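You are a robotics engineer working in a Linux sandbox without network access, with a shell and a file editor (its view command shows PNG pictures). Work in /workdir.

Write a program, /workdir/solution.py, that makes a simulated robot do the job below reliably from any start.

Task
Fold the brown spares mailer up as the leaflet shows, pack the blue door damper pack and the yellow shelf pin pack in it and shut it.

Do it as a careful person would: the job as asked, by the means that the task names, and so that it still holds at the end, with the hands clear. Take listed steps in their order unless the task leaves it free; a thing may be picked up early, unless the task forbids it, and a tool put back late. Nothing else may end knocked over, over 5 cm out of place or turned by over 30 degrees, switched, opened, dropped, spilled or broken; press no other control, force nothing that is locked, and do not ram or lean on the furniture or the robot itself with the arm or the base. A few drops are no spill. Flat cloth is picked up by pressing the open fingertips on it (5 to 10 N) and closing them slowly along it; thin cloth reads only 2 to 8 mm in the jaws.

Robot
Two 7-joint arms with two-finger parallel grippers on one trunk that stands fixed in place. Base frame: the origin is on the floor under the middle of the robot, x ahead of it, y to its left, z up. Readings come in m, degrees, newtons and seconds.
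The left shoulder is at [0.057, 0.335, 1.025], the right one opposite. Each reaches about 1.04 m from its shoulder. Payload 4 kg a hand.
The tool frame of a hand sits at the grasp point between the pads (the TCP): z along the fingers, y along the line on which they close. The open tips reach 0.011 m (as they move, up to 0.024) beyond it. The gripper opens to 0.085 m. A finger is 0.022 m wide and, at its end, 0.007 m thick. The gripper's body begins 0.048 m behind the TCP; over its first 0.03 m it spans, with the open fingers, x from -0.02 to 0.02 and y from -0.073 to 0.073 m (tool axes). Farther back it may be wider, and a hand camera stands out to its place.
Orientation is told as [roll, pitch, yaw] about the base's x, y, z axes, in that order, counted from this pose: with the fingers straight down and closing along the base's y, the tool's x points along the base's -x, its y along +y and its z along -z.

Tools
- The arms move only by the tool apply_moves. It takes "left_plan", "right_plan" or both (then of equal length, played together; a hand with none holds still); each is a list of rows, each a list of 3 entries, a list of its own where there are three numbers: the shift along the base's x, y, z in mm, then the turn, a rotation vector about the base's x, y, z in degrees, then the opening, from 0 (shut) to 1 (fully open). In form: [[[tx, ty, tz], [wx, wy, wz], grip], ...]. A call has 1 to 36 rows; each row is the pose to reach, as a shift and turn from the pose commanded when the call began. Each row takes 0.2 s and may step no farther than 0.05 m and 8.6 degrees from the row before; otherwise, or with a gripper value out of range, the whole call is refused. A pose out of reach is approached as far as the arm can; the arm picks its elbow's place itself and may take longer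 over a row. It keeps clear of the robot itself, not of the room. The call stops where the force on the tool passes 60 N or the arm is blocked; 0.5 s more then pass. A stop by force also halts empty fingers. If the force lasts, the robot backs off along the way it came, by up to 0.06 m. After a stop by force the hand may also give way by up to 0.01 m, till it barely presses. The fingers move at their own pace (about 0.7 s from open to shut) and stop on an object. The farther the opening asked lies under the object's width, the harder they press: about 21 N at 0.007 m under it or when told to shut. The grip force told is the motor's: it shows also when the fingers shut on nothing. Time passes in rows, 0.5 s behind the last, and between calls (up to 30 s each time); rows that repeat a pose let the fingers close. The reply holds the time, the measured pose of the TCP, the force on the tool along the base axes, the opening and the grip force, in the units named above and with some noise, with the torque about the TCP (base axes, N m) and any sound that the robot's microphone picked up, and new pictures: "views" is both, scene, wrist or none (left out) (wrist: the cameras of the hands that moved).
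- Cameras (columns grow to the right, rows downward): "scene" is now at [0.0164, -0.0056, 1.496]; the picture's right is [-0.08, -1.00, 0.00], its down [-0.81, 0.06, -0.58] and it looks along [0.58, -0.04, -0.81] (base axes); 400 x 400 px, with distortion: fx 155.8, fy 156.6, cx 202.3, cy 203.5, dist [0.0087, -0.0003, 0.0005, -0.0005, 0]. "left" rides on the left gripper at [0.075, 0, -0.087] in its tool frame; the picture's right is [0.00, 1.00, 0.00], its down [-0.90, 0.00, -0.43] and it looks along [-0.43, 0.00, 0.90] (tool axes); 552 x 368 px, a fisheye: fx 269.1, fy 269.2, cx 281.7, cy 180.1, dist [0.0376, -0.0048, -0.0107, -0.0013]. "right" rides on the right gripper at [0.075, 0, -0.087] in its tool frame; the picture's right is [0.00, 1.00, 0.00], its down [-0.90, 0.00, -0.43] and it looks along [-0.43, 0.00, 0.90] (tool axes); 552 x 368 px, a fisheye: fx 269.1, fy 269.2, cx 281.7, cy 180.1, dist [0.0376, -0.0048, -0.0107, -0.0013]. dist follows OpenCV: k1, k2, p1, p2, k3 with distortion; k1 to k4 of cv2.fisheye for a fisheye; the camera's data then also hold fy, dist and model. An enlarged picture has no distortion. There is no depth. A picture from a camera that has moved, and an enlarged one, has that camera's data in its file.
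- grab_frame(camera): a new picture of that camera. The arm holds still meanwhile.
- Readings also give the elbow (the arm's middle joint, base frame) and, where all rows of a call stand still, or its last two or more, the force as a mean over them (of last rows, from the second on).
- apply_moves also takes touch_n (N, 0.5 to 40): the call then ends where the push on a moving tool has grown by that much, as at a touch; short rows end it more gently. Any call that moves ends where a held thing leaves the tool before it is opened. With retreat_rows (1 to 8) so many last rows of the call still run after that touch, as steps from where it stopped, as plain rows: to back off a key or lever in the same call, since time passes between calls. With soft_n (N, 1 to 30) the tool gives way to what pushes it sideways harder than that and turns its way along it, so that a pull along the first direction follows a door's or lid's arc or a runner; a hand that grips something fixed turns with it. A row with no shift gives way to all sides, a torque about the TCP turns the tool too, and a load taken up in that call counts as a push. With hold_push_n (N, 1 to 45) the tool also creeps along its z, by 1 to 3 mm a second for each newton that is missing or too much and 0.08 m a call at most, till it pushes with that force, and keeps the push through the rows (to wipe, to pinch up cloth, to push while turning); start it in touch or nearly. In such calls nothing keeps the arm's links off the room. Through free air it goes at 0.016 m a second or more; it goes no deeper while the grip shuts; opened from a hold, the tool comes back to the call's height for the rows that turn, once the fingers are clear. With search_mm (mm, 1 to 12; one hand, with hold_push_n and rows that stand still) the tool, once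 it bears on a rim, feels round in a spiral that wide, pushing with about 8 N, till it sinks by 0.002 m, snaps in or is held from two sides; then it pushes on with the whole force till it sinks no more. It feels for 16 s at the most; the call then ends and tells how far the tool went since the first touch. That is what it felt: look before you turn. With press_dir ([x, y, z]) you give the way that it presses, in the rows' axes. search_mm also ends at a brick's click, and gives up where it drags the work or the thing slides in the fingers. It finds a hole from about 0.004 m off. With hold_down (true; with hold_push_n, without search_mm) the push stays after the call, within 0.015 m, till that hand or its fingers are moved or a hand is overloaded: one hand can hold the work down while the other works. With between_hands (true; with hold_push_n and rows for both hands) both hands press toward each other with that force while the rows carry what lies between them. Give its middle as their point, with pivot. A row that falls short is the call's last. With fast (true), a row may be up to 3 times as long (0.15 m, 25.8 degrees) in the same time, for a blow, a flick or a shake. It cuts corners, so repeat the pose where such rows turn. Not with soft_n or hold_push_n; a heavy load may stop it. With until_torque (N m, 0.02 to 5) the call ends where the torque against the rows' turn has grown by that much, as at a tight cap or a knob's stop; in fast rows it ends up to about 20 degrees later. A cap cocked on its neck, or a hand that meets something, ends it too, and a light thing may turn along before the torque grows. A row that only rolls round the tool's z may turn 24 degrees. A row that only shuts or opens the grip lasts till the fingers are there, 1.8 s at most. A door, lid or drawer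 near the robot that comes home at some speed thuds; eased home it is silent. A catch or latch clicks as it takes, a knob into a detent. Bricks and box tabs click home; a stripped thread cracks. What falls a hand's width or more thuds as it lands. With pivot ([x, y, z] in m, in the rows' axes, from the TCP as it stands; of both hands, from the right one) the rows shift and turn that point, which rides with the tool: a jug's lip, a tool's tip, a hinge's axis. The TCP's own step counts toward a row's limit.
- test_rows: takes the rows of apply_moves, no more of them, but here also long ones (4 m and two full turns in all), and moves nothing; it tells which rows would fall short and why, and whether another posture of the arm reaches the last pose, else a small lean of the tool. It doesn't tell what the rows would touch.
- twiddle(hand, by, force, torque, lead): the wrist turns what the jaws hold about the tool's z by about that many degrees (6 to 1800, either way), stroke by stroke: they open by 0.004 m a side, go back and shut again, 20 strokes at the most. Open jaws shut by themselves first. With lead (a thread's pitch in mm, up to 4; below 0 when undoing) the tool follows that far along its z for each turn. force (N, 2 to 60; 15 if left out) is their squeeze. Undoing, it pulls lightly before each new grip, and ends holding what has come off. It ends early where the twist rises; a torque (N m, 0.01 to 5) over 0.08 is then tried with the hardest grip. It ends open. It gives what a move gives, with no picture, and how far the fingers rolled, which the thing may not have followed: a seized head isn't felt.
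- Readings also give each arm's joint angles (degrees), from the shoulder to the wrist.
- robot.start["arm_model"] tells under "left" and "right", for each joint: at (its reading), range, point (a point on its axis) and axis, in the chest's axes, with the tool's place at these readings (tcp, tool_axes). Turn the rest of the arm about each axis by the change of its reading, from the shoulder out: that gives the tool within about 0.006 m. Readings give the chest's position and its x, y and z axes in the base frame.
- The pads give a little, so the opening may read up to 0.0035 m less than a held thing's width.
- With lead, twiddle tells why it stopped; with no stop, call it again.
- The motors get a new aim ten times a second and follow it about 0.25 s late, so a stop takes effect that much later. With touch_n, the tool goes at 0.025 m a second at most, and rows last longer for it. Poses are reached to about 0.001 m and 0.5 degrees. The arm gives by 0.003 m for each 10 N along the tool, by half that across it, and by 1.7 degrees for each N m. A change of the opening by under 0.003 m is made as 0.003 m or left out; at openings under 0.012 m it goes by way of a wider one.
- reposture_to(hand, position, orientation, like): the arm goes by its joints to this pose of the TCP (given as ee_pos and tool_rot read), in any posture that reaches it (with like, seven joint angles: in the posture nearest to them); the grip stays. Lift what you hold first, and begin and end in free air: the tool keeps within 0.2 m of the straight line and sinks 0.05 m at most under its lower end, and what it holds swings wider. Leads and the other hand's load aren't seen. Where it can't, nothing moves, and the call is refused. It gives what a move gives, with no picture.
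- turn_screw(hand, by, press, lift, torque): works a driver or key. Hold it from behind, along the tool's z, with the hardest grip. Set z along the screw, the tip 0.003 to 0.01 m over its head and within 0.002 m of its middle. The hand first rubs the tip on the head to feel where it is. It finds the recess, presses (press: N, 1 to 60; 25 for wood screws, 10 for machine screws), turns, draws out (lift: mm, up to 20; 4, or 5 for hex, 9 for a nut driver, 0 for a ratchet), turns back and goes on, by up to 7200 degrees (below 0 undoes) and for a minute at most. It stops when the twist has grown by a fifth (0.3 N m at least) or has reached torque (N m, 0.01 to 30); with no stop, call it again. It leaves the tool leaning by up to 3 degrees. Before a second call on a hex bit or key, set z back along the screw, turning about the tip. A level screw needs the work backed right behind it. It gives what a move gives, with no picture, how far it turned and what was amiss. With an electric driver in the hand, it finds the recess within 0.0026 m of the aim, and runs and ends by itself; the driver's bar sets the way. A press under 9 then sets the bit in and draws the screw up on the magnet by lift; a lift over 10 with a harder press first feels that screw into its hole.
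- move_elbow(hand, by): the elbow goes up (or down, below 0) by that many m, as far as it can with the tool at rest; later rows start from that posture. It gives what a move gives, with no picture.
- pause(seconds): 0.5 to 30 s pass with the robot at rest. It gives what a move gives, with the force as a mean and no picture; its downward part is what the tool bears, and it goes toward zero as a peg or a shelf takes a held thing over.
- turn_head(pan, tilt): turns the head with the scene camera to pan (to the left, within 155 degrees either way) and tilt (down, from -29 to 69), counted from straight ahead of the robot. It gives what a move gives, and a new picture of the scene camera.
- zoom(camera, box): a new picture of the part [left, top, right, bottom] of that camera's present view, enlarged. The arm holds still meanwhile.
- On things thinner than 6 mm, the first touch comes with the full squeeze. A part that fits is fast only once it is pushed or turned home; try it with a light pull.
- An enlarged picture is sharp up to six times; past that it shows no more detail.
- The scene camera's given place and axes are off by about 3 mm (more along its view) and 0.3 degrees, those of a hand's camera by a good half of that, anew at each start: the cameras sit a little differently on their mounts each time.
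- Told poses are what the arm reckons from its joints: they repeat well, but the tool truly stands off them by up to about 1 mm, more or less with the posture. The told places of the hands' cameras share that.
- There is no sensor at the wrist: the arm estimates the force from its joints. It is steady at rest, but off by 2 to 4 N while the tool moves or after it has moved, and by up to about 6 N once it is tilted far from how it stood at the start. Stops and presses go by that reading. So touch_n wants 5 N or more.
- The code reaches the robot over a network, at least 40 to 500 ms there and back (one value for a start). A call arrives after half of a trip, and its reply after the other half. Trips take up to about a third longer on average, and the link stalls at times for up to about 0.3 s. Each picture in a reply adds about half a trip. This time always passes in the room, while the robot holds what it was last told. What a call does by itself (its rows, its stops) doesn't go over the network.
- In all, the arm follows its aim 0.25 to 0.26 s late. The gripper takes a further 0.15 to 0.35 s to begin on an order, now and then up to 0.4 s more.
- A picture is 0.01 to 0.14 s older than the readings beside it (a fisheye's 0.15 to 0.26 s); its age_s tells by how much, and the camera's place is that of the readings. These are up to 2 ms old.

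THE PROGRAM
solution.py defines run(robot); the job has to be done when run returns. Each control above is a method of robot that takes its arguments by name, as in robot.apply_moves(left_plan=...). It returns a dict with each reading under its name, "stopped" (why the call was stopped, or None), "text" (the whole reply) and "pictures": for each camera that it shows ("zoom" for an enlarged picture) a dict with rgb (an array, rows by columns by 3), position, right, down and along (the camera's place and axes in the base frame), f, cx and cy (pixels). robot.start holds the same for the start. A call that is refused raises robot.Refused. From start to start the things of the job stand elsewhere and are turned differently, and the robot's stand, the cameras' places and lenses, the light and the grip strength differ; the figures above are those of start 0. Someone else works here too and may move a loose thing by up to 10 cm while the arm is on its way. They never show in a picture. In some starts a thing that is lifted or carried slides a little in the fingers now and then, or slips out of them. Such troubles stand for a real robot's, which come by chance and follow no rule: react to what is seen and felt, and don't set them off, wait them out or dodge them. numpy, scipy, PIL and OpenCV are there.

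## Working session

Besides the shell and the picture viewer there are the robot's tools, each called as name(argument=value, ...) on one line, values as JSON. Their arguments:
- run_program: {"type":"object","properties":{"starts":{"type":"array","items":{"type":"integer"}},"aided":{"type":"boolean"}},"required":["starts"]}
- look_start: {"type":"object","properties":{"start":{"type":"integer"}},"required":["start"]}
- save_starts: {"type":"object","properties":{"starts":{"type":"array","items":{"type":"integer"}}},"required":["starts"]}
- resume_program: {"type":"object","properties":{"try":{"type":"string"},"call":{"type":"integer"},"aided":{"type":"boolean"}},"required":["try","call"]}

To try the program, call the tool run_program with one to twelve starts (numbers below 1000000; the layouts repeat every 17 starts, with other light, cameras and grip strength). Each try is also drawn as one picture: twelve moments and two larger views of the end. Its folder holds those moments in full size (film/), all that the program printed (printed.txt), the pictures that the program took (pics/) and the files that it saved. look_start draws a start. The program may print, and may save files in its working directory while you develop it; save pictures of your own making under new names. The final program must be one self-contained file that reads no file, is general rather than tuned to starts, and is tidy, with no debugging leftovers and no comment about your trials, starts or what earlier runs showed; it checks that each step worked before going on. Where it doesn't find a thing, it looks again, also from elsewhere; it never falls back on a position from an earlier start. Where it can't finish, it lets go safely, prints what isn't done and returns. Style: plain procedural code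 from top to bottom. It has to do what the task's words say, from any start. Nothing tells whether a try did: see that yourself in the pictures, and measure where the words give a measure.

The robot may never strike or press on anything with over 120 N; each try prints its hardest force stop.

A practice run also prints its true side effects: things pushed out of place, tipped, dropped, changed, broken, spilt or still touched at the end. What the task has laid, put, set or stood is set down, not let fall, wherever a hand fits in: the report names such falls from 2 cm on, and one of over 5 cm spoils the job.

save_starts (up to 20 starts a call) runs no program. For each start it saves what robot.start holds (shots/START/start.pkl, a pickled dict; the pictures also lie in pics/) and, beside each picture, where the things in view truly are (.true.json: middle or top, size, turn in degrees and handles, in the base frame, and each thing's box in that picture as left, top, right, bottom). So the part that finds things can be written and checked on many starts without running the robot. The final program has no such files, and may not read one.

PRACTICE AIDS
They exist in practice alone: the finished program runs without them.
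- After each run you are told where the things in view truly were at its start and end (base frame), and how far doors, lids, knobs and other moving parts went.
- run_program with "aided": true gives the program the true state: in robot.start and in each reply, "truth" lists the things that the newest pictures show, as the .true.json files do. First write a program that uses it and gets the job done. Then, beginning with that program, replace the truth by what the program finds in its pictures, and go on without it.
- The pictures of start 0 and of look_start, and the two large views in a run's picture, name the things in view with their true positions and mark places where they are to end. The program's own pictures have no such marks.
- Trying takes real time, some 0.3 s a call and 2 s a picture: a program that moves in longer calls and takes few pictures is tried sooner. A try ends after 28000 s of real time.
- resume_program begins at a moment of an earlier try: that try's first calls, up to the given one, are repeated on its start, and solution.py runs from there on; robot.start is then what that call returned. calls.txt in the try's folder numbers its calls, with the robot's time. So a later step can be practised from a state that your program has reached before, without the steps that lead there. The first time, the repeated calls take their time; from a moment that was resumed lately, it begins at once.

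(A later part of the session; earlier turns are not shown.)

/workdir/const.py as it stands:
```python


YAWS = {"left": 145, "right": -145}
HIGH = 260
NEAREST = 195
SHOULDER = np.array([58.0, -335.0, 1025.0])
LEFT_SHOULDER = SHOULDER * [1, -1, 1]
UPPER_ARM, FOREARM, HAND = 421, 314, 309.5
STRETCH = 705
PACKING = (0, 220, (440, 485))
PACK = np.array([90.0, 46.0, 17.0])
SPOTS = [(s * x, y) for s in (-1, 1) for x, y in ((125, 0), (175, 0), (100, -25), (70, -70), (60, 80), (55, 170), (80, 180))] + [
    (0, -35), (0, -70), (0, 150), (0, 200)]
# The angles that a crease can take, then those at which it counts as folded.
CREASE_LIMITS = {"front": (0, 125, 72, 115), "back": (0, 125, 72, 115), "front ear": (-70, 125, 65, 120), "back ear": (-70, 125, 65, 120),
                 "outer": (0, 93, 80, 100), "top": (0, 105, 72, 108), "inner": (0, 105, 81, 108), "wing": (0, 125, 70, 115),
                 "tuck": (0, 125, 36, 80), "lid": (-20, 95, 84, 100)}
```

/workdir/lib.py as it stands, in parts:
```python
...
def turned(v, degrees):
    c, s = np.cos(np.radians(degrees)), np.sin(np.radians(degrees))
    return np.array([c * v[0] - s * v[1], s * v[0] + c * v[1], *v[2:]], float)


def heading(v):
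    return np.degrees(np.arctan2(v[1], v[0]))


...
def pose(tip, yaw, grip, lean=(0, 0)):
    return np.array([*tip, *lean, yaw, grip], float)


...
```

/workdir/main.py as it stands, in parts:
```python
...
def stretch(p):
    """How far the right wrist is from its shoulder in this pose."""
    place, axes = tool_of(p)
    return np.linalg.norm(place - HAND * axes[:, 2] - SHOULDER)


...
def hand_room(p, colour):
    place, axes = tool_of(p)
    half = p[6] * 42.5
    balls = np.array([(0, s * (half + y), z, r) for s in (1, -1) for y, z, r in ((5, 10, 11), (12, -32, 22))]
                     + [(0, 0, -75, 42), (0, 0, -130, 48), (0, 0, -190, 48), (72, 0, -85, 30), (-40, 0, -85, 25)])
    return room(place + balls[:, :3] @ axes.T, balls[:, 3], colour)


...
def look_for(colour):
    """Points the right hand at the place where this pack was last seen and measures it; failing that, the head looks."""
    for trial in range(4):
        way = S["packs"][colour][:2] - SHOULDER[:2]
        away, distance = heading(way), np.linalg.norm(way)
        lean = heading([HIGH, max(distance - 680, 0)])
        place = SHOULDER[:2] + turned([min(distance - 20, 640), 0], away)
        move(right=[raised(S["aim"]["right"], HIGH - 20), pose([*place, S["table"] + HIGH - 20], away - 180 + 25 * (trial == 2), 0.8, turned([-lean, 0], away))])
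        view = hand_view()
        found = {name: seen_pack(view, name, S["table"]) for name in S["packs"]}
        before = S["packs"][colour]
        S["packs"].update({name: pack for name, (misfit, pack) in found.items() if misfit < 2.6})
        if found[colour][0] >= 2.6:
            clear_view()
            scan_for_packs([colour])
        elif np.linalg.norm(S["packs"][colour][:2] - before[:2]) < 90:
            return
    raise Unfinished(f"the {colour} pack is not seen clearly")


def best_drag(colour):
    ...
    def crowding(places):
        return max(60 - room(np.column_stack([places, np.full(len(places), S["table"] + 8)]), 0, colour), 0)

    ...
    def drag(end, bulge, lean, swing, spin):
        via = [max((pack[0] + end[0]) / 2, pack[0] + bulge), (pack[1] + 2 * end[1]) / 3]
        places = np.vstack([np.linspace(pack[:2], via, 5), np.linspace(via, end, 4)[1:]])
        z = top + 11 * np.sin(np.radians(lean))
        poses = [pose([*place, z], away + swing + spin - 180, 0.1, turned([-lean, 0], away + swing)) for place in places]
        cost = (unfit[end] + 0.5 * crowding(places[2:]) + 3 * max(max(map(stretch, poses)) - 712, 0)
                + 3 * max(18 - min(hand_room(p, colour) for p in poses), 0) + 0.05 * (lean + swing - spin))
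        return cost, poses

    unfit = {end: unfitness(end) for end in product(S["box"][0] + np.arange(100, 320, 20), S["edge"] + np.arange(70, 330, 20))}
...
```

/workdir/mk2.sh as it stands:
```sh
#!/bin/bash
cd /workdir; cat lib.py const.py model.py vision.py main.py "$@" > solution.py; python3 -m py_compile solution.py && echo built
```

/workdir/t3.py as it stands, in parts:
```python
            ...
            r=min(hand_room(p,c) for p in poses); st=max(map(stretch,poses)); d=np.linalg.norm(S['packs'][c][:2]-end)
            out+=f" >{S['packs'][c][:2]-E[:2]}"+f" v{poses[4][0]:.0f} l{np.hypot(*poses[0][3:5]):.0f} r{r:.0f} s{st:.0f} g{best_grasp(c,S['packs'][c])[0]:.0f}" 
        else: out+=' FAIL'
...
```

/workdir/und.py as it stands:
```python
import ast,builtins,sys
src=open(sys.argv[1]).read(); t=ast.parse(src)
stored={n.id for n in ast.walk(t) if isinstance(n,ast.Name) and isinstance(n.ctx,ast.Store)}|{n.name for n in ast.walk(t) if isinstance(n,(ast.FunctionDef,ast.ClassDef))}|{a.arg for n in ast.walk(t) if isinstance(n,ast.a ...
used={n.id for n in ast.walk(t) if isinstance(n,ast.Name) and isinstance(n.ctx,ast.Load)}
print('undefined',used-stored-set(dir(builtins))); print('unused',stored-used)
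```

run_program(starts=[28,31,51,24], aided=true)

```text
start 28: the program ran to its end; ended at 750 s after 280 calls; force stops 0; side effects: none; picture: runs/038_start28/film.png
truly, at the start (base frame, m): brown spares mailer middle [0.506, -0.071, 0.731], turned -27.0 degrees; blue door damper pack middle [0.767, -0.045, 0.738], turned 105.0 degrees; brown spares mailer inside top [0.507, -0.067, 0.733], turned -27.0 degrees; yellow shelf pin pack middle [0.73, 0.211, 0.738], turned 147.0 degrees; mailer leaflet middle [0.55, 0.334, 0.987], turned 0.0 degrees; brown spares mailer right front ear middle [0.57, -0.198, 0.731], turned to -0.0 degrees (shut 90.0, open 0.0); brown spares mailer front wall middle [0.467, -0.147, 0.731], turned to 0.0 degrees (shut 90.0, open 0.0); brown spares mailer right outer wall middle [0.615, -0.126, 0.731], turned to -0.0 degrees (shut 90.0, open 0.0); brown spares mailer right wall top middle [0.645, -0.141, 0.731], turned to 0.0 degrees (shut 90.0, open 0.0); brown spares mailer left front ear middle [0.365, -0.095, 0.731], turned to -0.0 degrees (shut 90.0, open 0.0); brown spares mailer right inner wall middle [0.674, -0.155, 0.731], turned to 0.0 degrees (shut 90.0, open 0.0); brown spares mailer left lid wing middle [0.49, 0.129, 0.731], turned to 0.0 degrees (shut 90.0, open 0.0); brown spares mailer tuck flap middle [0.618, 0.154, 0.731], turned to -0.0 degrees (shut 90.0, open 0.0); brown spares mailer right back ear middle [0.646, -0.047, 0.731], turned to 0.0 degrees (shut 90.0, open 0.0); brown spares mailer lid middle [0.582, 0.082, 0.731], turned to -0.0 degrees (shut 90.0, open 0.0); brown spares mailer back wall middle [0.544, 0.006, 0.731], turned to -0.0 degrees (shut 90.0, open 0.0)
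truly, at the end (base frame, m): brown spares mailer middle [0.434, 0.024, 0.731], turned 1.0 degrees; blue door damper pack middle [0.39, 0.028, 0.741], turned 87.0 degrees; brown spares mailer inside top [0.434, 0.028, 0.733], turned 1.0 degrees; yellow shelf pin pack middle [0.453, 0.03, 0.741], turned -89.0 degrees; mailer leaflet middle [0.55, 0.334, 0.987], turned 0.0 degrees; brown spares mailer back wall middle [0.433, 0.08, 0.761], turned to 91.0 degrees (shut 90.0, open 0.0); brown spares mailer lid middle [0.434, 0.025, 0.788], turned to 91.4 degrees (shut 90.0, open 0.0); brown spares mailer left wall top middle [0.344, 0.023, 0.791], turned to 89.2 degrees (shut 90.0, open 0.0); brown spares mailer right wall top middle [0.524, 0.025, 0.79], turned to 91.6 degrees (shut 90.0, open 0.0); brown spares mailer left back ear middle [0.343, 0.054, 0.759], turned to 89.5 degrees (shut 90.0, open 0.0); brown spares mailer right back ear middle [0.524, 0.056, 0.759], turned to 89.5 degrees (shut 90.0, open 0.0); brown spares mailer left lid wing middle [0.352, 0.024, 0.767], turned to 89.0 degrees (shut 90.0, open 0.0); brown spares mailer right lid wing middle [0.516, 0.026, 0.767], turned to 89.0 degrees (shut 90.0, open 0.0); brown spares mailer left inner wall middle [0.348, 0.023, 0.762], turned to 90.1 degrees (shut 90.0, open 0.0); brown spares mailer right inner wall middle [0.52, 0.025, 0.761], turned to 87.7 degrees (shut 90.0, open 0.0); brown spares mailer left outer wall middle [0.34, 0.023, 0.761], turned to 89.5 degrees (shut 90.0, open 0.0)
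truly, parts that move: brown spares mailer right front ear turns from 90 (shut) to 0 (open) degrees: -0 at the start, -78.7 to 169.5 on the way, 89.5 at the end; brown spares mailer front wall turns from 90 (shut) to 0 (open) degrees: 0 at the start, 0 to 166.1 on the way, 89.4 at the end; brown spares mailer right outer wall turns from 90 (shut) to 0 (open) degrees: -0 at the start, -0 to 90.4 on the way, 89.5 at the end; brown spares mailer right wall top turns from 90 (shut) to 0 (open) degrees: 0 at the start, -0.4 to 99.4 on the way, 91.6 at the end; brown spares mailer left front ear turns from 90 (shut) to 0 (open) degrees: -0 at the start, -78.7 to 161.9 on the way, 89.5 at the end; brown spares mailer right inner wall turns from 90 (shut) to 0 (open) degrees: 0 at the start, -0.1 to 108.7 on the way, 87.7 at the end; brown spares mailer left lid wing turns from 90 (shut) to 0 (open) degrees: 0 at the start, -0.2 to 172 on the way, 89 at the end; brown spares mailer tuck flap turns from 90 (shut) to 0 (open) degrees: -0 at the start, -1.4 to 107.3 on the way, 88.1 at the end
The mailer is folded, packed and shut.

start 31: the program ran to its end; ended at 807 s after 281 calls; force stops 0; side effects: none; picture: runs/038_start31/film.png
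truly, at the start (base frame, m): brown spares mailer middle [0.563, -0.078, 0.731], turned 41.0 degrees; blue door damper pack middle [0.837, -0.028, 0.738], turned -88.0 degrees; brown spares mailer inside top [0.56, -0.075, 0.733], turned 41.0 degrees; yellow shelf pin pack middle [0.885, 0.136, 0.738], turned 2.0 degrees; mailer leaflet middle [0.6, 0.283, 0.987], turned 0.0 degrees; brown spares mailer right lid wing middle [0.529, 0.119, 0.731], turned to 0.0 degrees (shut 90.0, open 0.0); brown spares mailer left front ear middle [0.531, -0.217, 0.731], turned to -0.0 degrees (shut 90.0, open 0.0); brown spares mailer left inner wall middle [0.42, -0.201, 0.731], turned to 0.0 degrees (shut 90.0, open 0.0); brown spares mailer left wall top middle [0.445, -0.18, 0.731], turned to 0.0 degrees (shut 90.0, open 0.0); brown spares mailer tuck flap middle [0.398, 0.112, 0.731], turned to -0.0 degrees (shut 90.0, open 0.0); brown spares mailer left outer wall middle [0.469, -0.159, 0.731], turned to -0.0 degrees (shut 90.0, open 0.0); brown spares mailer lid middle [0.451, 0.051, 0.731], turned to -0.0 degrees (shut 90.0, open 0.0); brown spares mailer right back ear middle [0.594, 0.061, 0.731], turned to 0.0 degrees (shut 90.0, open 0.0); brown spares mailer left back ear middle [0.42, -0.089, 0.731], turned to 0.0 degrees (shut 90.0, open 0.0); brown spares mailer front wall middle [0.619, -0.143, 0.731], turned to 0.0 degrees (shut 90.0, open 0.0); brown spares mailer back wall middle [0.506, -0.013, 0.731], turned to -0.0 degrees (shut 90.0, open 0.0)
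truly, at the end (base frame, m): brown spares mailer middle [0.48, -0.028, 0.731], turned 0.0 degrees; blue door damper pack middle [0.435, -0.025, 0.741], turned -92.0 degrees; brown spares mailer inside top [0.48, -0.024, 0.733], turned 0.0 degrees; yellow shelf pin pack middle [0.499, -0.024, 0.741], turned 91.0 degrees; brown spares mailer left wall top middle [0.39, -0.029, 0.79], turned to 92.9 degrees (shut 90.0, open 0.0); brown spares mailer back wall middle [0.48, 0.027, 0.761], turned to 91.3 degrees (shut 90.0, open 0.0); brown spares mailer left back ear middle [0.39, 0.002, 0.759], turned to 89.5 degrees (shut 90.0, open 0.0); brown spares mailer lid middle [0.48, -0.028, 0.788], turned to 91.1 degrees (shut 90.0, open 0.0); brown spares mailer left lid wing middle [0.398, -0.028, 0.767], turned to 90.4 degrees (shut 90.0, open 0.0); brown spares mailer left inner wall middle [0.393, -0.029, 0.761], turned to 86.4 degrees (shut 90.0, open 0.0); brown spares mailer left outer wall middle [0.386, -0.029, 0.761], turned to 89.5 degrees (shut 90.0, open 0.0); brown spares mailer right wall top middle [0.57, -0.028, 0.79], turned to 91.3 degrees (shut 90.0, open 0.0); mailer leaflet middle [0.6, 0.283, 0.987], turned 0.0 degrees; brown spares mailer front wall middle [0.48, -0.085, 0.761], turned to 89.1 degrees (shut 90.0, open 0.0); brown spares mailer tuck flap middle [0.48, -0.082, 0.76], turned to 88.4 degrees (shut 90.0, open 0.0); brown spares mailer right lid wing middle [0.562, -0.028, 0.767], turned to 89.0 degrees (shut 90.0, open 0.0)
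truly, parts that move: brown spares mailer right lid wing turns from 90 (shut) to 0 (open) degrees: 0 at the start, 0 to 167.4 on the way, 89 at the end; brown spares mailer left front ear turns from 90 (shut) to 0 (open) degrees: -0 at the start, -78.8 to 163.6 on the way, 89.5 at the end; brown spares mailer left inner wall turns from 90 (shut) to 0 (open) degrees: 0 at the start, 0 to 105.5 on the way, 86.4 at the end; brown spares mailer left wall top turns from 90 (shut) to 0 (open) degrees: 0 at the start, -0.4 to 99.3 on the way, 92.9 at the end; brown spares mailer tuck flap turns from 90 (shut) to 0 (open) degrees: -0 at the start, -0.1 to 112.8 on the way, 88.4 at the end; brown spares mailer left outer wall turns from 90 (shut) to 0 (open) degrees: -0 at the start, -0 to 90.5 on the way, 89.5 at the end; brown spares mailer lid turns from 90 (shut) to 0 (open) degrees: -0 at the start, -16.8 to 91.1 on the way, 91.1 at the end; brown spares mailer right back ear turns from 90 (shut) to 0 (open) degrees: 0 at the start, -78.8 to 159.2 on the way, 89.5 at the end
The mailer is folded, packed and shut.

start 51: the program ran to its end; ended at 810 s after 286 calls; force stops 0; side effects: none; picture: runs/038_start51/film.png
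truly, at the start (base frame, m): brown spares mailer middle [0.6, -0.11, 0.731], turned 71.0 degrees; blue door damper pack middle [0.825, -0.097, 0.738], turned 65.0 degrees; brown spares mailer inside top [0.596, -0.109, 0.733], turned 71.0 degrees; yellow shelf pin pack middle [0.783, 0.115, 0.738], turned -158.0 degrees; mailer leaflet middle [0.539, 0.235, 0.987], turned 0.0 degrees; brown spares mailer left back ear middle [0.482, -0.19, 0.731], turned to 0.0 degrees (shut 90.0, open 0.0); brown spares mailer left wall top middle [0.548, -0.257, 0.731], turned to -0.0 degrees (shut 90.0, open 0.0); brown spares mailer left inner wall middle [0.538, -0.288, 0.731], turned to -0.0 degrees (shut 90.0, open 0.0); brown spares mailer left outer wall middle [0.559, -0.226, 0.731], turned to -0.0 degrees (shut 90.0, open 0.0); brown spares mailer left lid wing middle [0.404, -0.151, 0.731], turned to 0.0 degrees (shut 90.0, open 0.0); brown spares mailer right lid wing middle [0.472, 0.044, 0.731], turned to 0.0 degrees (shut 90.0, open 0.0); brown spares mailer left front ear middle [0.642, -0.246, 0.731], turned to -0.0 degrees (shut 90.0, open 0.0); brown spares mailer back wall middle [0.518, -0.082, 0.731], turned to -0.0 degrees (shut 90.0, open 0.0); brown spares mailer right back ear middle [0.558, 0.026, 0.731], turned to 0.0 degrees (shut 90.0, open 0.0); brown spares mailer lid middle [0.439, -0.054, 0.731], turned to -0.0 degrees (shut 90.0, open 0.0); brown spares mailer tuck flap middle [0.363, -0.027, 0.731], turned to -0.0 degrees (shut 90.0, open 0.0)
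truly, at the end (base frame, m): brown spares mailer middle [0.464, -0.085, 0.731], turned 0.0 degrees; blue door damper pack middle [0.418, -0.08, 0.741], turned 85.0 degrees; brown spares mailer inside top [0.464, -0.081, 0.733], turned 0.0 degrees; yellow shelf pin pack middle [0.483, -0.081, 0.741], turned -89.0 degrees; brown spares mailer left wall top middle [0.374, -0.084, 0.79], turned to 91.3 degrees (shut 90.0, open 0.0); brown spares mailer left back ear middle [0.374, -0.053, 0.759], turned to 89.5 degrees (shut 90.0, open 0.0); brown spares mailer lid middle [0.464, -0.084, 0.788], turned to 91.1 degrees (shut 90.0, open 0.0); brown spares mailer back wall middle [0.464, -0.029, 0.761], turned to 91.3 degrees (shut 90.0, open 0.0); brown spares mailer left lid wing middle [0.382, -0.084, 0.767], turned to 90.1 degrees (shut 90.0, open 0.0); brown spares mailer left outer wall middle [0.37, -0.084, 0.761], turned to 89.5 degrees (shut 90.0, open 0.0); brown spares mailer left inner wall middle [0.378, -0.084, 0.761], turned to 88.0 degrees (shut 90.0, open 0.0); brown spares mailer right wall top middle [0.554, -0.085, 0.79], turned to 91.8 degrees (shut 90.0, open 0.0); mailer leaflet middle [0.539, 0.235, 0.987], turned 0.0 degrees; brown spares mailer front wall middle [0.464, -0.142, 0.761], turned to 89.1 degrees (shut 90.0, open 0.0); brown spares mailer tuck flap middle [0.464, -0.139, 0.76], turned to 88.4 degrees (shut 90.0, open 0.0); brown spares mailer right lid wing middle [0.546, -0.085, 0.767], turned to 89.0 degrees (shut 90.0, open 0.0)
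truly, parts that move: brown spares mailer left back ear turns from 90 (shut) to 0 (open) degrees: 0 at the start, -76.3 to 170.9 on the way, 89.5 at the end; brown spares mailer left wall top turns from 90 (shut) to 0 (open) degrees: -0 at the start, -0.4 to 99.4 on the way, 91.3 at the end; brown spares mailer left inner wall turns from 90 (shut) to 0 (open) degrees: -0 at the start, -0 to 108 on the way, 88 at the end; brown spares mailer left outer wall turns from 90 (shut) to 0 (open) degrees: -0 at the start, -0 to 90.5 on the way, 89.5 at the end; brown spares mailer left lid wing turns from 90 (shut) to 0 (open) degrees: 0 at the start, 0 to 172 on the way, 90.1 at the end; brown spares mailer right lid wing turns from 90 (shut) to 0 (open) degrees: 0 at the start, 0 to 167 on the way, 89 at the end; brown spares mailer left front ear turns from 90 (shut) to 0 (open) degrees: -0 at the start, -78.8 to 164.5 on the way, 89.5 at the end; brown spares mailer back wall turns from 90 (shut) to 0 (open) degrees: -0 at the start, -0 to 161.8 on the way, 91.3 at the end
The mailer is folded, packed and shut.

start 24: the program ran to its end; ended at 894 s after 286 calls; force stops 0; side effects: none; picture: runs/038_start24/film.png
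truly, at the start (base frame, m): brown spares mailer middle [0.524, 0.092, 0.731], turned 55.0 degrees; blue door damper pack middle [0.856, 0.126, 0.738], turned -97.0 degrees; brown spares mailer inside top [0.521, 0.094, 0.733], turned 55.0 degrees; yellow shelf pin pack middle [0.768, -0.016, 0.738], turned 146.0 degrees; mailer leaflet middle [0.55, 0.433, 0.987], turned 0.0 degrees; brown spares mailer right lid wing middle [0.443, 0.275, 0.731], turned to 0.0 degrees (shut 90.0, open 0.0); brown spares mailer right back ear middle [0.521, 0.235, 0.731], turned to 0.0 degrees (shut 90.0, open 0.0); brown spares mailer left front ear middle [0.528, -0.051, 0.731], turned to -0.0 degrees (shut 90.0, open 0.0); brown spares mailer left inner wall middle [0.416, -0.062, 0.731], turned to 0.0 degrees (shut 90.0, open 0.0); brown spares mailer right inner wall middle [0.632, 0.246, 0.731], turned to 0.0 degrees (shut 90.0, open 0.0); brown spares mailer right wall top middle [0.613, 0.22, 0.731], turned to 0.0 degrees (shut 90.0, open 0.0); brown spares mailer left wall top middle [0.435, -0.036, 0.731], turned to 0.0 degrees (shut 90.0, open 0.0); brown spares mailer right outer wall middle [0.595, 0.193, 0.731], turned to -0.0 degrees (shut 90.0, open 0.0); brown spares mailer lid middle [0.384, 0.19, 0.731], turned to -0.0 degrees (shut 90.0, open 0.0); brown spares mailer left outer wall middle [0.454, -0.009, 0.731], turned to -0.0 degrees (shut 90.0, open 0.0); brown spares mailer tuck flap middle [0.318, 0.236, 0.731], turned to -0.0 degrees (shut 90.0, open 0.0)
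truly, at the end (base frame, m): brown spares mailer middle [0.455, 0.118, 0.731], turned 0.0 degrees; blue door damper pack middle [0.41, 0.124, 0.741], turned -94.0 degrees; brown spares mailer inside top [0.455, 0.122, 0.733], turned 0.0 degrees; yellow shelf pin pack middle [0.474, 0.125, 0.741], turned -89.0 degrees; mailer leaflet middle [0.55, 0.433, 0.987], turned 0.0 degrees; brown spares mailer back wall middle [0.455, 0.174, 0.761], turned to 90.9 degrees (shut 90.0, open 0.0); brown spares mailer lid middle [0.455, 0.119, 0.788], turned to 91.5 degrees (shut 90.0, open 0.0); brown spares mailer right wall top middle [0.545, 0.119, 0.791], turned to 89.7 degrees (shut 90.0, open 0.0); brown spares mailer left wall top middle [0.365, 0.118, 0.791], turned to 89.9 degrees (shut 90.0, open 0.0); brown spares mailer right back ear middle [0.545, 0.15, 0.759], turned to 89.5 degrees (shut 90.0, open 0.0); brown spares mailer left back ear middle [0.365, 0.149, 0.759], turned to 89.5 degrees (shut 90.0, open 0.0); brown spares mailer right lid wing middle [0.537, 0.119, 0.767], turned to 89.0 degrees (shut 90.0, open 0.0); brown spares mailer left lid wing middle [0.373, 0.119, 0.767], turned to 91.5 degrees (shut 90.0, open 0.0); brown spares mailer right inner wall middle [0.541, 0.119, 0.762], turned to 89.6 degrees (shut 90.0, open 0.0); brown spares mailer right outer wall middle [0.548, 0.119, 0.761], turned to 89.5 degrees (shut 90.0, open 0.0); brown spares mailer left inner wall middle [0.369, 0.118, 0.762], turned to 89.4 degrees (shut 90.0, open 0.0)
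truly, parts that move: brown spares mailer right lid wing turns from 90 (shut) to 0 (open) degrees: 0 at the start, 0 to 168.3 on the way, 89 at the end; brown spares mailer right back ear turns from 90 (shut) to 0 (open) degrees: 0 at the start, -78.8 to 160.1 on the way, 89.5 at the end; brown spares mailer left front ear turns from 90 (shut) to 0 (open) degrees: -0 at the start, -78.8 to 162.4 on the way, 89.5 at the end; brown spares mailer left inner wall turns from 90 (shut) to 0 (open) degrees: 0 at the start, 0 to 109 on the way, 89.4 at the end; brown spares mailer right inner wall turns from 90 (shut) to 0 (open) degrees: 0 at the start, 0 to 109.9 on the way, 89.6 at the end; brown spares mailer right wall top turns from 90 (shut) to 0 (open) degrees: 0 at the start, -0.5 to 99.4 on the way, 89.7 at the end; brown spares mailer left wall top turns from 90 (shut) to 0 (open) degrees: 0 at the start, -0.5 to 98.8 on the way, 89.9 at the end; brown spares mailer right outer wall turns from 90 (shut) to 0 (open) degrees: -0 at the start, -0 to 90.4 on the way, 89.5 at the end
The mailer is folded, packed and shut.
```

View /workdir/runs/038_start28/film.png

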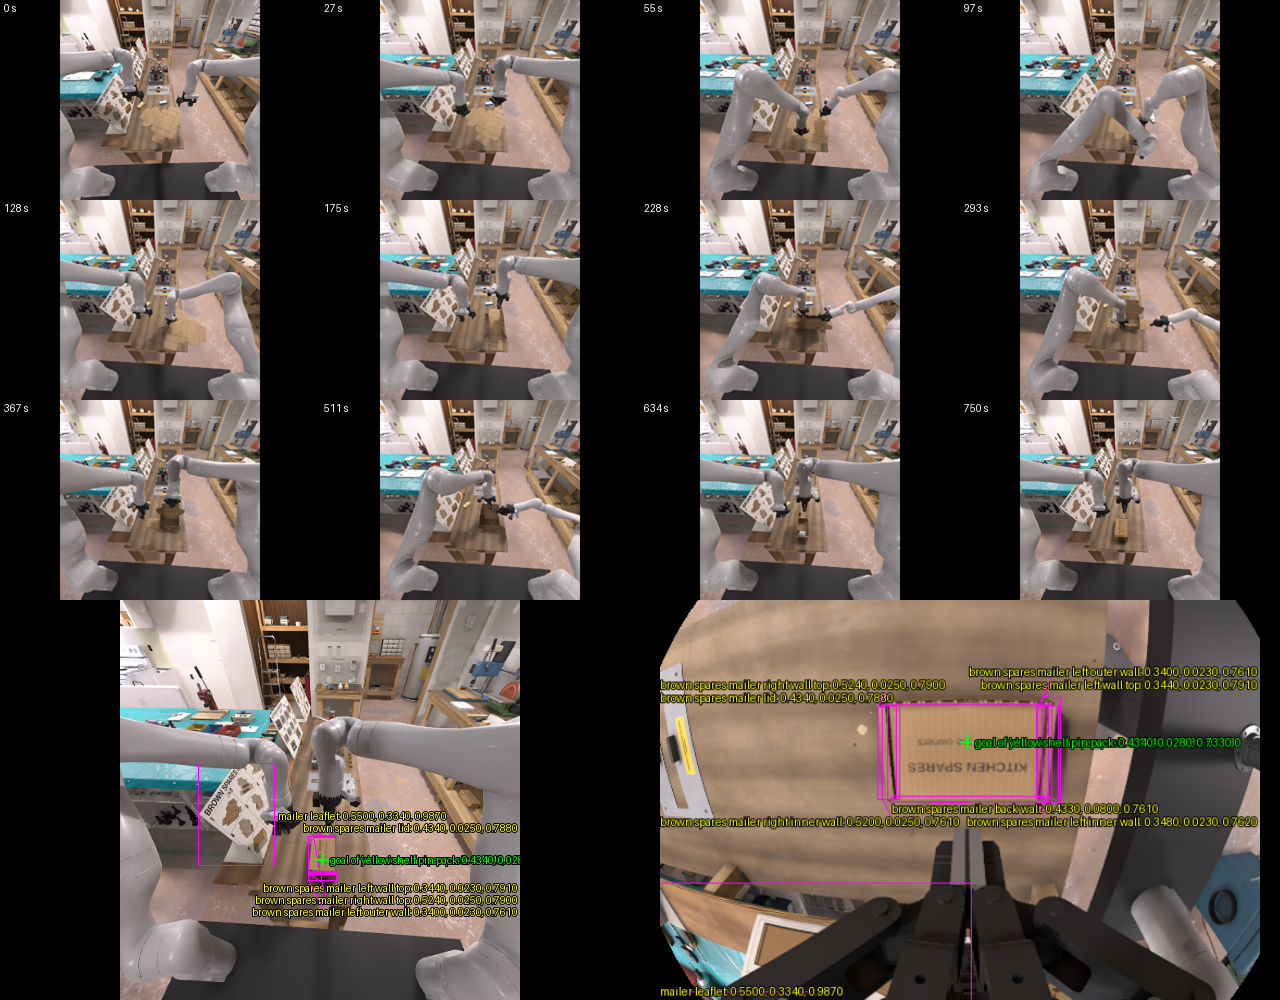

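```bash
cd /workdir && cp main.py main_038.py && for r in runs/038_*; do echo $r; grep -E "STOP|reach|refus" $r/log.txt | cut -c1-220; grep -oE "heard[^.;]*" $r/log.txt | sort | uniq -c | tr '\n' ';'; echo; awk '{for(i=1;i<=NF;i++) if($i ~ /^q[0-9]/){q=substr($i,2); if(q<0.62) print}}' $r/looks.txt | cut -c1-170; grep -E "table|real" $r/looks.txt; done
```

```text
runs/038_start24
14 50 survey/survey/calibrate r[-1 3 0] F[-1 -1 2] w0  STOP stopped in row 9 (right hand): the force on the tool changed by as much as was asked; the commanded pose now lies on the row's line, as far along as the tool go
42 130 raise_wall r[-21 -41 41] F[0 1 2] w85 FW=121 LFE=-45 RFE=-45 M=([508,-34,732],6,0) STOP stopped in row 3 (right hand): the held thing left the tool; the commanded pose is now the measured one
      2 heard: click, click;
16 52s table 729.6 edge -102 ahead 484 offset [-0.9  1.4  3.6] true edge -97
286 893s real 2673
runs/038_start28
14 42 survey/survey/calibrate r[0 0 -2] F[0 -1 2] w0  STOP stopped in row 10 (right hand): the force on the tool changed by as much as was asked; the commanded pose now lies on the row's line, as far along as the tool go
119 334 roll_side r[78 -25 27] F[0 1 0] w36 RIW=40 STOP stopped in row 3 (right hand): the held thing left the tool; the commanded pose is now the measured one
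157 411 roll_side r[-77 -26 40] F[1 0 0] w40 LIW=20 LWT=99 M=([504,-48,732],90,0) STOP stopped in row 3 (right hand): the held thing left the tool; the commanded pose is now the measured one
253 661 pack_up/look l[ 0 139 200] F[-1 0 -1] w0 r[123 -20 260] F[-2 2 -1] w6  right hand out of reach, approached as far as the arm can: row 12 (row 12: joint 7 at its end (1 is at the shoulder); short by 0.011 m and 8.
254 662 pack_up/look l[ 0 139 200] F[-1 1 -1] w0 r[124 -20 260] F[-2 2 -1] w0  right hand out of reach, approached as far as the arm can: row 1 (row 1: joint 7 at its end (1 is at the shoulder); short by 0.012 m and 8.0 
      2 heard: click, click;
16 44s table 729.9 edge -197 ahead 448 offset [ 0.  -3.1  4.3] true edge -196
280 750s real 2156
runs/038_start31
14 44 survey/survey/calibrate r[2 2 6] F[1 -2 0] w0  STOP stopped in row 8 (right hand): the force on the tool changed by as much as was asked; the commanded pose now lies on the row's line, as far along as the tool got
120 355 roll_side r[78 -26 28] F[0 2 2] w37 RIW=39 STOP stopped in row 3 (right hand): the held thing left the tool; the commanded pose is now the measured one
161 445 roll_side r[-83 -25 12] F[0 -1 2] w28 LBE=90 LIW=61 LWT=98 M=([502,-96,732],90,0) STOP stopped in row 2 (right hand): the held thing left the tool; the commanded pose is now the measured one
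240 669 pack_up/put_in r[-18 5 13] F[1 0 1] w45 b=([468,-22,742],-89,0) STOP stopped in row 15 (right hand): the force on the tool changed by as much as was asked; the commanded pose now lies on the row's line, as far al
254 710 pack_up/look l[-74 139 200] F[2 0 0] w0 r[140 -27 261] F[1 1 -2] w4  right hand out of reach, approached as far as the arm can: row 11 (row 11: joint 7 at its end (1 is at the shoulder); short by 0.003 m and 2.0 
255 712 pack_up/look l[-74 139 200] F[2 0 0] w0 r[140 -27 260] F[1 1 -1] w0  right hand out of reach, approached as far as the arm can: row 1 (row 1: joint 7 at its end (1 is at the shoulder); short by 0.013 m and 7.0 de
      2 heard: click, click;
16 47s table 730.0 edge -245 ahead 545 offset [-2.8  0.9 -2.1] true edge -247
281 806s real 2296
runs/038_start51
14 44 survey/survey/calibrate r[0 1 3] F[0 0 2] w0  STOP stopped in row 8 (right hand): the force on the tool changed by as much as was asked; the commanded pose now lies on the row's line, as far along as the tool got
125 366 roll_side r[78 -26 27] F[1 1 0] w37 RIW=40 M=([501,-153,732],-90,0) STOP stopped in row 3 (right hand): the held thing left the tool; the commanded pose is now the measured one
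244 671 pack_up/put_in r[-18 4 12] F[-1 0 2] w45 M=([469,-82,731],1,0) b=([452,-79,742],91,0) STOP stopped in row 15 (right hand): the force on the tool changed by as much as was asked; the commanded pose now lies on the
258 712 pack_up/look l[-101 142 200] F[-2 0 0] w0 r[128 5 260] F[-2 1 0] w4  right hand out of reach, approached as far as the arm can: row 12 (row 12: joint 7 at its end (1 is at the shoulder); short by 0.007 m and 4.0 
259 713 pack_up/look l[-101 142 200] F[-2 0 0] w0 r[128 4 259] F[-2 0 -1] w0  right hand out of reach, approached as far as the arm can: row 1 (row 1: joint 7 at its end (1 is at the shoulder); short by 0.012 m and 7.0 d
      2 heard: click, click;
16 46s table 730.3 edge -302 ahead 506 offset [-0.3  1.1  0.4] true edge -295
286 810s real 2334
```

```bash
cd /workdir && j(){ for n in $(seq $2 $3); do echo "$(grep "^$n " runs/$1/log.txt | awk '{print $3}') $(grep "^$n " runs/$1/joints.txt | sed 's/^\([0-9]*\) l .* r \[/\1 r [/' | tr -s ' ')"; done; }; j 038_start28 245 264; echo; j 038_start51 251 262; grep -E "^25[3-6] " runs/038_start28/looks.txt | cut -c1-200;  grep -E "pack_up" runs/038_start28/looks.txt | cut -c1-140
```

```text
pack_up/look 245 r [ 443 5 994 0 0 -269] el [ 260 -244 1385] j [ 25 32 -28 74 14 78 -141]
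pack_up/look/hand_view 
pack_up/look_for 247 r [ 559 70 963 -28 -23 -141] el [ 294 -311 1374] j [ 6 35 -50 97 58 33 -47]
pack_up/look_for/hand_view 
pack_up/draw_near 249 r [ 731 208 771 -31 -25 -141] el [ 427 -169 1155] j [ 25 72 -38 55 68 29 -40]
pack_up/draw_near 250 r [ 736 213 754 -32 -26 -141] el [ 426 -165 1151] j [ 25 73 -36 55 69 26 -42]
pack_up/draw_near 251 r [ 677 38 755 -32 -26 -141] el [ 423 -298 1235] j [ 6 61 -36 94 124 18 -96]
pack_up/draw_near 252 r [ 643 10 816 -31 -25 -141] el [ 372 -306 1306] j [ 6 48 -32 102 116 13 -93]
pack_up/look 253 r [ 557 7 990 -18 -15 -194] el [ 189 42 1174] j [ 73 68 115 88 91 -102 -176]
pack_up/look 254 r [ 557 7 990 -18 -15 -194] el [ 189 42 1174] j [ 73 68 115 88 91 -102 -176]
pack_up/look/unwind 255 r [ 450 -347 1066 0 0 -145] el [ 139 -381 1435] j [-29 13 -34 86 8 83 30]
pack_up/look 256 r [ 434 4 990 0 0 -269] el [ 235 -229 1394] j [ 32 29 -17 75 8 77 -138]
pack_up/look/hand_view 
pack_up/look_for 258 r [ 608 -6 963 -7 -4 -149] el [ 359 -263 1313] j [ 14 47 -41 55 31 78 -16]
pack_up/look_for/hand_view 
pack_up/put_in 260 r [671 35 759 -15 10 -33] el [ 424 -164 1156] j [ 26 72 -43 46 62 74 85]
pack_up/put_in 261 r [670 36 735 -15 10 -33] el [ 427 -162 1144] j [ 26 74 -42 47 62 72 84]
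pack_up/put_in 262 r [669 37 740 -15 10 -33] el [ 426 -162 1147] j [ 26 74 -42 46 62 72 84]
pack_up/put_in 263 r [ 622 -34 764 -5 -9 -196] el [ 409 -278 1255] j [ 10 57 -31 73 26 48 -58]
pack_up/put_in 264 r [ 452 17 811 0 -18 -269] el [ 315 -255 1351] j [ 18 40 -22 100 -3 32 -121]

pack_up/look/hand_view 
pack_up/look_for 252 r [ 606 3 965 -29 -17 -148] el [ 319 -356 1356] j [ -4 39 -59 94 62 42 -48]
pack_up/look_for/hand_view 
pack_up/draw_near 254 r [ 780 112 770 -40 -25 -148] el [ 442 -234 1172] j [ 15 70 -35 69 108 20 -82]
pack_up/draw_near 255 r [ 786 116 756 -41 -26 -148] el [ 446 -235 1162] j [ 15 71 -36 69 113 21 -86]
pack_up/draw_near 256 r [ 746 -31 756 -41 -26 -148] el [ 449 -392 1173] j [ -8 70 -48 93 142 28 -100]
pack_up/draw_near 257 r [ 705 -55 811 -40 -25 -148] el [ 413 -410 1239] j [ -12 60 -49 103 138 27 -102]
pack_up/look 258 r [ 591 -77 990 -22 -14 -205] el [ 211 12 1219] j [ 68 62 108 93 97 -93 -175]
pack_up/look 259 r [ 590 -77 989 -22 -14 -205] el [ 235 22 1177] j [ 66 68 115 93 91 -102 -175]
pack_up/look/unwind 260 r [ 450 -451 1067 0 0 -145] el [ 139 -414 1429] j [-43 16 -36 82 9 84 43]
pack_up/look 261 r [ 463 -102 990 0 0 -270] el [ 226 -289 1409] j [ 16 24 -20 83 9 74 -126]
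pack_up/look/hand_view 
226 585s #23 _run_module_as_main/pack_up/look_f blue m0.8 [767 -43 105  46] [0.2 2.4 0.3]
232 601s #24 pack_up/look q0.79 [442  24 730   1] err [ 0.4  0.4 -0.1  0.2] 
234 608s #25 _run_module_as_main/pack_up/look_f blue m0.5 [683 -48 105  46] [-0.  -0.1 -0.1]
246 634s #26 pack_up/look q0.76 [433  24 730   1] err [-0.1 -0.7 -0.1 -0.1] 
246 634s #26 pack_up/is_packed/<genexpr> blue m1.0 [390  30  87  46] [-0.8  0.7  0.7]
246 634s #26 pack_up/is_packed/<genexpr> blue m2.9 [393  27  88  46] [ 1.6 -2.   1.9]
248 642s #27 _run_module_as_main/pack_up/look_f yellow m0.6 [734 211 -32  46] [3.9 0.  0.7]
257 679s #28 pack_up/look q0.77 [434  23 730   1] err [ 1.2 -1.6 -0.1 -0.5] 
259 687s #29 _run_module_as_main/pack_up/look_f yellow m0.4 [671  35 -33  46] [-0.1  0.8 -0.3]
270 715s #30 pack_up/look q0.77 [433  24 730   1] err [-0.1 -0.7 -0.1 -0.3] 
270 715s #30 pack_up/is_packed/<genexpr> yellow m0.6 [452  31  92  46] [-0.1  1.   1.3]
270 715s #30 pack_up/is_packed/<genexpr> yellow m1.7 [451  27  92  46] [-0.9 -2.6  0.5]
```

```bash
cd /workdir && python3 - <<'E'
s=open('main.py').read()
old=s[s.index("        z = top + 11 * np.sin(np.radians(lean))"):s.index("        return cost, poses\n")]
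new='''        leans = np.linspace(lean, min(lean, 16), len(places))
        poses = [pose([*place, top + 11 * np.sin(np.radians(a))], away + swing + spin - 180, 0.1, turned([-a, 0], away + swing))
                 for place, a in zip(places, leans)]
        stretches = np.array([stretch(p) for p in poses])
        straight_wrist = max((leans - np.maximum(0.2 * stretches - 92, 20)).max(), 0)
        cost = (unfit[end] + 0.5 * crowding(places[2:]) + 3 * max(stretches.max() - 712, 0) + 0.7 * straight_wrist
                + 3 * max(18 - min(hand_room(p, colour) for p in poses), 0) + 0.05 * (lean + swing - spin))
'''
s=s.replace(old,new)
s=s.replace('''        lean = heading([HIGH, max(distance - 680, 0)])
        place = SHOULDER[:2] + turned([min(distance - 20, 640), 0], away)
''','''        beyond = max(distance - 680, 0)
        lean = heading([HIGH, 0.6 * beyond])
        place = SHOULDER[:2] + turned([min(distance - 20, 640) + 0.4 * beyond, 0], away)
''')
open('main.py','w').write(s)
t=open('t3.py').read()
t=t.replace(""" r{r:.0f} s{st:.0f}""",""" y{poses[0][5]-heading(poses[0][:2]-SHOULDER[:2])+180:.0f} r{r:.0f} s{stretch(poses[0]):.0f}/{st:.0f}""")
open('t3.py','w').write(t)
E
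python3 t3.py 0 0 > a.txt & python3 t3.py 2 100 > b.txt; wait; cat a.txt b.txt
```

```text
0 e-297 X466 | b[825 200 65] >[766 190] v795 l24 y0 r120 s668/668 g-25 ok | y[783 412 -158] >[746 310] v764 l40 y25 r18 s666/694 g-34 ok
1 e-198 X479 | b[833 81 18] ok | y[846 261 117] >[679 130] v762 l32 y0 r68 s706/706 g-28 ok
2 e-246 X466 | b[779 84 175] ok | y[853 288 -100] >[706 250] v779 l32 y0 r55 s703/703 g-30 ok
3 e-298 X485 | b[830 376 -4] >[745 290] v787 l32 y0 r40 s699/699 g-30 ok | y[820 120 151] >[785 110] v802 l16 y0 r137 s688/688 g-37 ok
4 e-198 X442 | b[808 83  9] ok | y[727 318 38] >[702 290] v714 l24 y0 r79 s674/682 g-32 ok
5 e-248 X469 | b[797 103 -73] >[709 90] v753 l16 y0 r75 s673/673 g-26 ok | y[786 243 80] >[709 250] v747 l16 y0 r54 s709/709 g-28 ok
6 e-248 X476 | b[915 299 126] >[716 150] v815 l48 y0 r68 s694/694 g-26 ok | y[811 399 -5] >[736 250] v773 l40 y0 r27 s682/682 g-31 ok
7 e-99 X449 | b[856 225 -97] >[649 170] v753 l40 y0 r43 s708/708 g-29 ok | y[768 83 146] >[709 70] v739 l16 y0 r142 s688/688 g-31 ok
8 e-199 X490 | b[819  91 -114] >[750 90] v785 l16 y0 r120 s704/704 g-40 ok | y[895 310 84] >[690 230] v793 l48 y0 r20 s702/702 g-29 ok
9 e-148 X488 | b[826 67 34] >[788 70] v807 l24 y0 r77 s674/683 g-28 ok | y[908 177 -155] >[768 130] v838 l40 y0 r124 s711/711 g-28 ok
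10 e-199 X493 | b[831 188 -137] >[773 150] v802 l24 y0 r115 s703/703 g-28 ok | y[851 364 -56] >[653 130] v851 l48 y0 r33 s691/702 g-28 ok
11 e-198 X449 | b[767 153 105] >[689 130] v728 l16 y0 r85 s676/676 g-26 ok | y[730 409 147] >[689 210] v709 l40 y0 r18 s652/652 g-27 ok
12 e-145 X485 | b[812 53 27] ok | y[820 240 -14] >[745 110] v783 l32 y0 r107 s698/698 g-32 ok
13 e-249 X480 | b[873 81 60] >[780 90] v826 l24 y0 r141 s697/697 g-27 ok | y[896 277 142] >[720 190] v808 l40 y0 r70 s699/699 g-31 ok
14 e-249 X481 | b[837 221 -88] >[701 210] v769 l24 y0 r41 s702/702 g-29 ok | y[885 385  2] >[741 250] v813 l48 y0 r49 s706/706 g-34 ok
15 e-199 X464 | b[798 141 166] >[764 130] v781 l16 y0 r106 s700/700 g-31 ok | y[842 304 -152] >[744 230] v793 l40 y0 r98 s685/687 g-28 ok
16 e-199 X464 | b[810 168 -29] >[744 130] v777 l24 y0 r56 s676/676 g-29 ok | y[802 266 -17] >[724 190] v763 l24 y0 r90 s711/711 g-33 ok
1.73006272315979
0 e-297 X457 | b[817 225 51] >[757 230] v787 l24 y0 r109 s669/669 g-41 ok | y[776 407 -120] >[717 310] v747 l40 y25 r24 s657/668 g-42 ok
1 e-198 X488 | b[772 56  8] ok | y[825 223 132] >[708 130] v766 l32 y0 r83 s671/671 g-26 ok
2 e-246 X460 | b[794 120 203] ok | y[893 256 -86] >[700 210] v796 l40 y0 r62 s689/689 g-27 ok
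3 e-298 X487 | b[884 415 -54] >[727 170] v806 l48 y0 r19 s696/696 g-30 ok | y[835 107 187] ok
4 e-198 X447 | b[765 54 -29] ok | y[761 291 98] >[667 230] v714 l24 y0 r41 s688/688 g-27 ok
5 e-248 X473 | b[763 98 -29] ok | y[796 245 114] >[693 150] v744 l24 y0 r70 s674/674 g-26 ok
6 e-248 X471 | b[920 293 205] >[771 210] v846 l48 y0 r112 s696/696 g-33 ok | y[747 415 -31] >[711 230] v729 l32 y-60 r19 s676/676 g-29 ok
7 e-99 X459 | b[867 226 -75] >[639 150] v753 l48 y0 r22 s686/686 g-33 ok | y[759 86 65] ok
8 e-199 X489 | b[752 57 -98] ok | y[920 299 54] >[749 190] v834 l56 y0 r87 s694/694 g-27 ok
9 e-148 X490 | b[853 54 64] >[750 70] v801 l24 y0 r76 s695/695 g-36 ok | y[908 178 -159] >[770 130] v839 l40 y0 r119 s711/711 g-26 ok
10 e-199 X485 | b[738 221 -89] >[685 210] v712 l16 y0 r23 s678/678 g-30 ok | y[847 367 -84] >[685 190] v766 l48 y0 r37 s690/690 g-28 ok
11 e-198 X449 | b[747 161 78] ok | y[716 415 160] >[709 210] v713 l32 y-60 r20 s683/683 g-30 ok
12 e-145 X485 | b[819 40 89] >[705 70] v762 l16 y0 r114 s705/705 g-40 ok | y[802 245 -46] >[705 70] v753 l32 y0 r93 s686/686 g-30 ok
13 e-249 X483 | b[878 80 116] >[723 90] v800 l24 y0 r103 s702/702 g-29 ok | y[896 286 117] >[683 170] v789 l40 y0 r46 s702/702 g-29 ok
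14 e-249 X493 | b[758 197 -106] ok | y[920 379 -18] >[753 190] v836 l56 y0 r63 s708/708 g-32 ok
15 e-199 X474 | b[780 135 151] >[754 110] v767 l16 y0 r120 s681/681 g-29 ok | y[853 304 -135] >[734 230] v793 l40 y0 r77 s694/694 g-32 ok
16 e-199 X475 | b[829 126 -81] >[695 130] v762 l24 y0 r66 s680/680 g-31 ok | y[893 233 40] >[775 150] v834 l40 y0 r131 s699/699 g-27 ok
2.602290153503418
```

```bash
cd /workdir && ./mk2.sh dev2.py dev3.py && python3 und.py solution.py
```

```text
built
undefined set()
unused {'_'}
```

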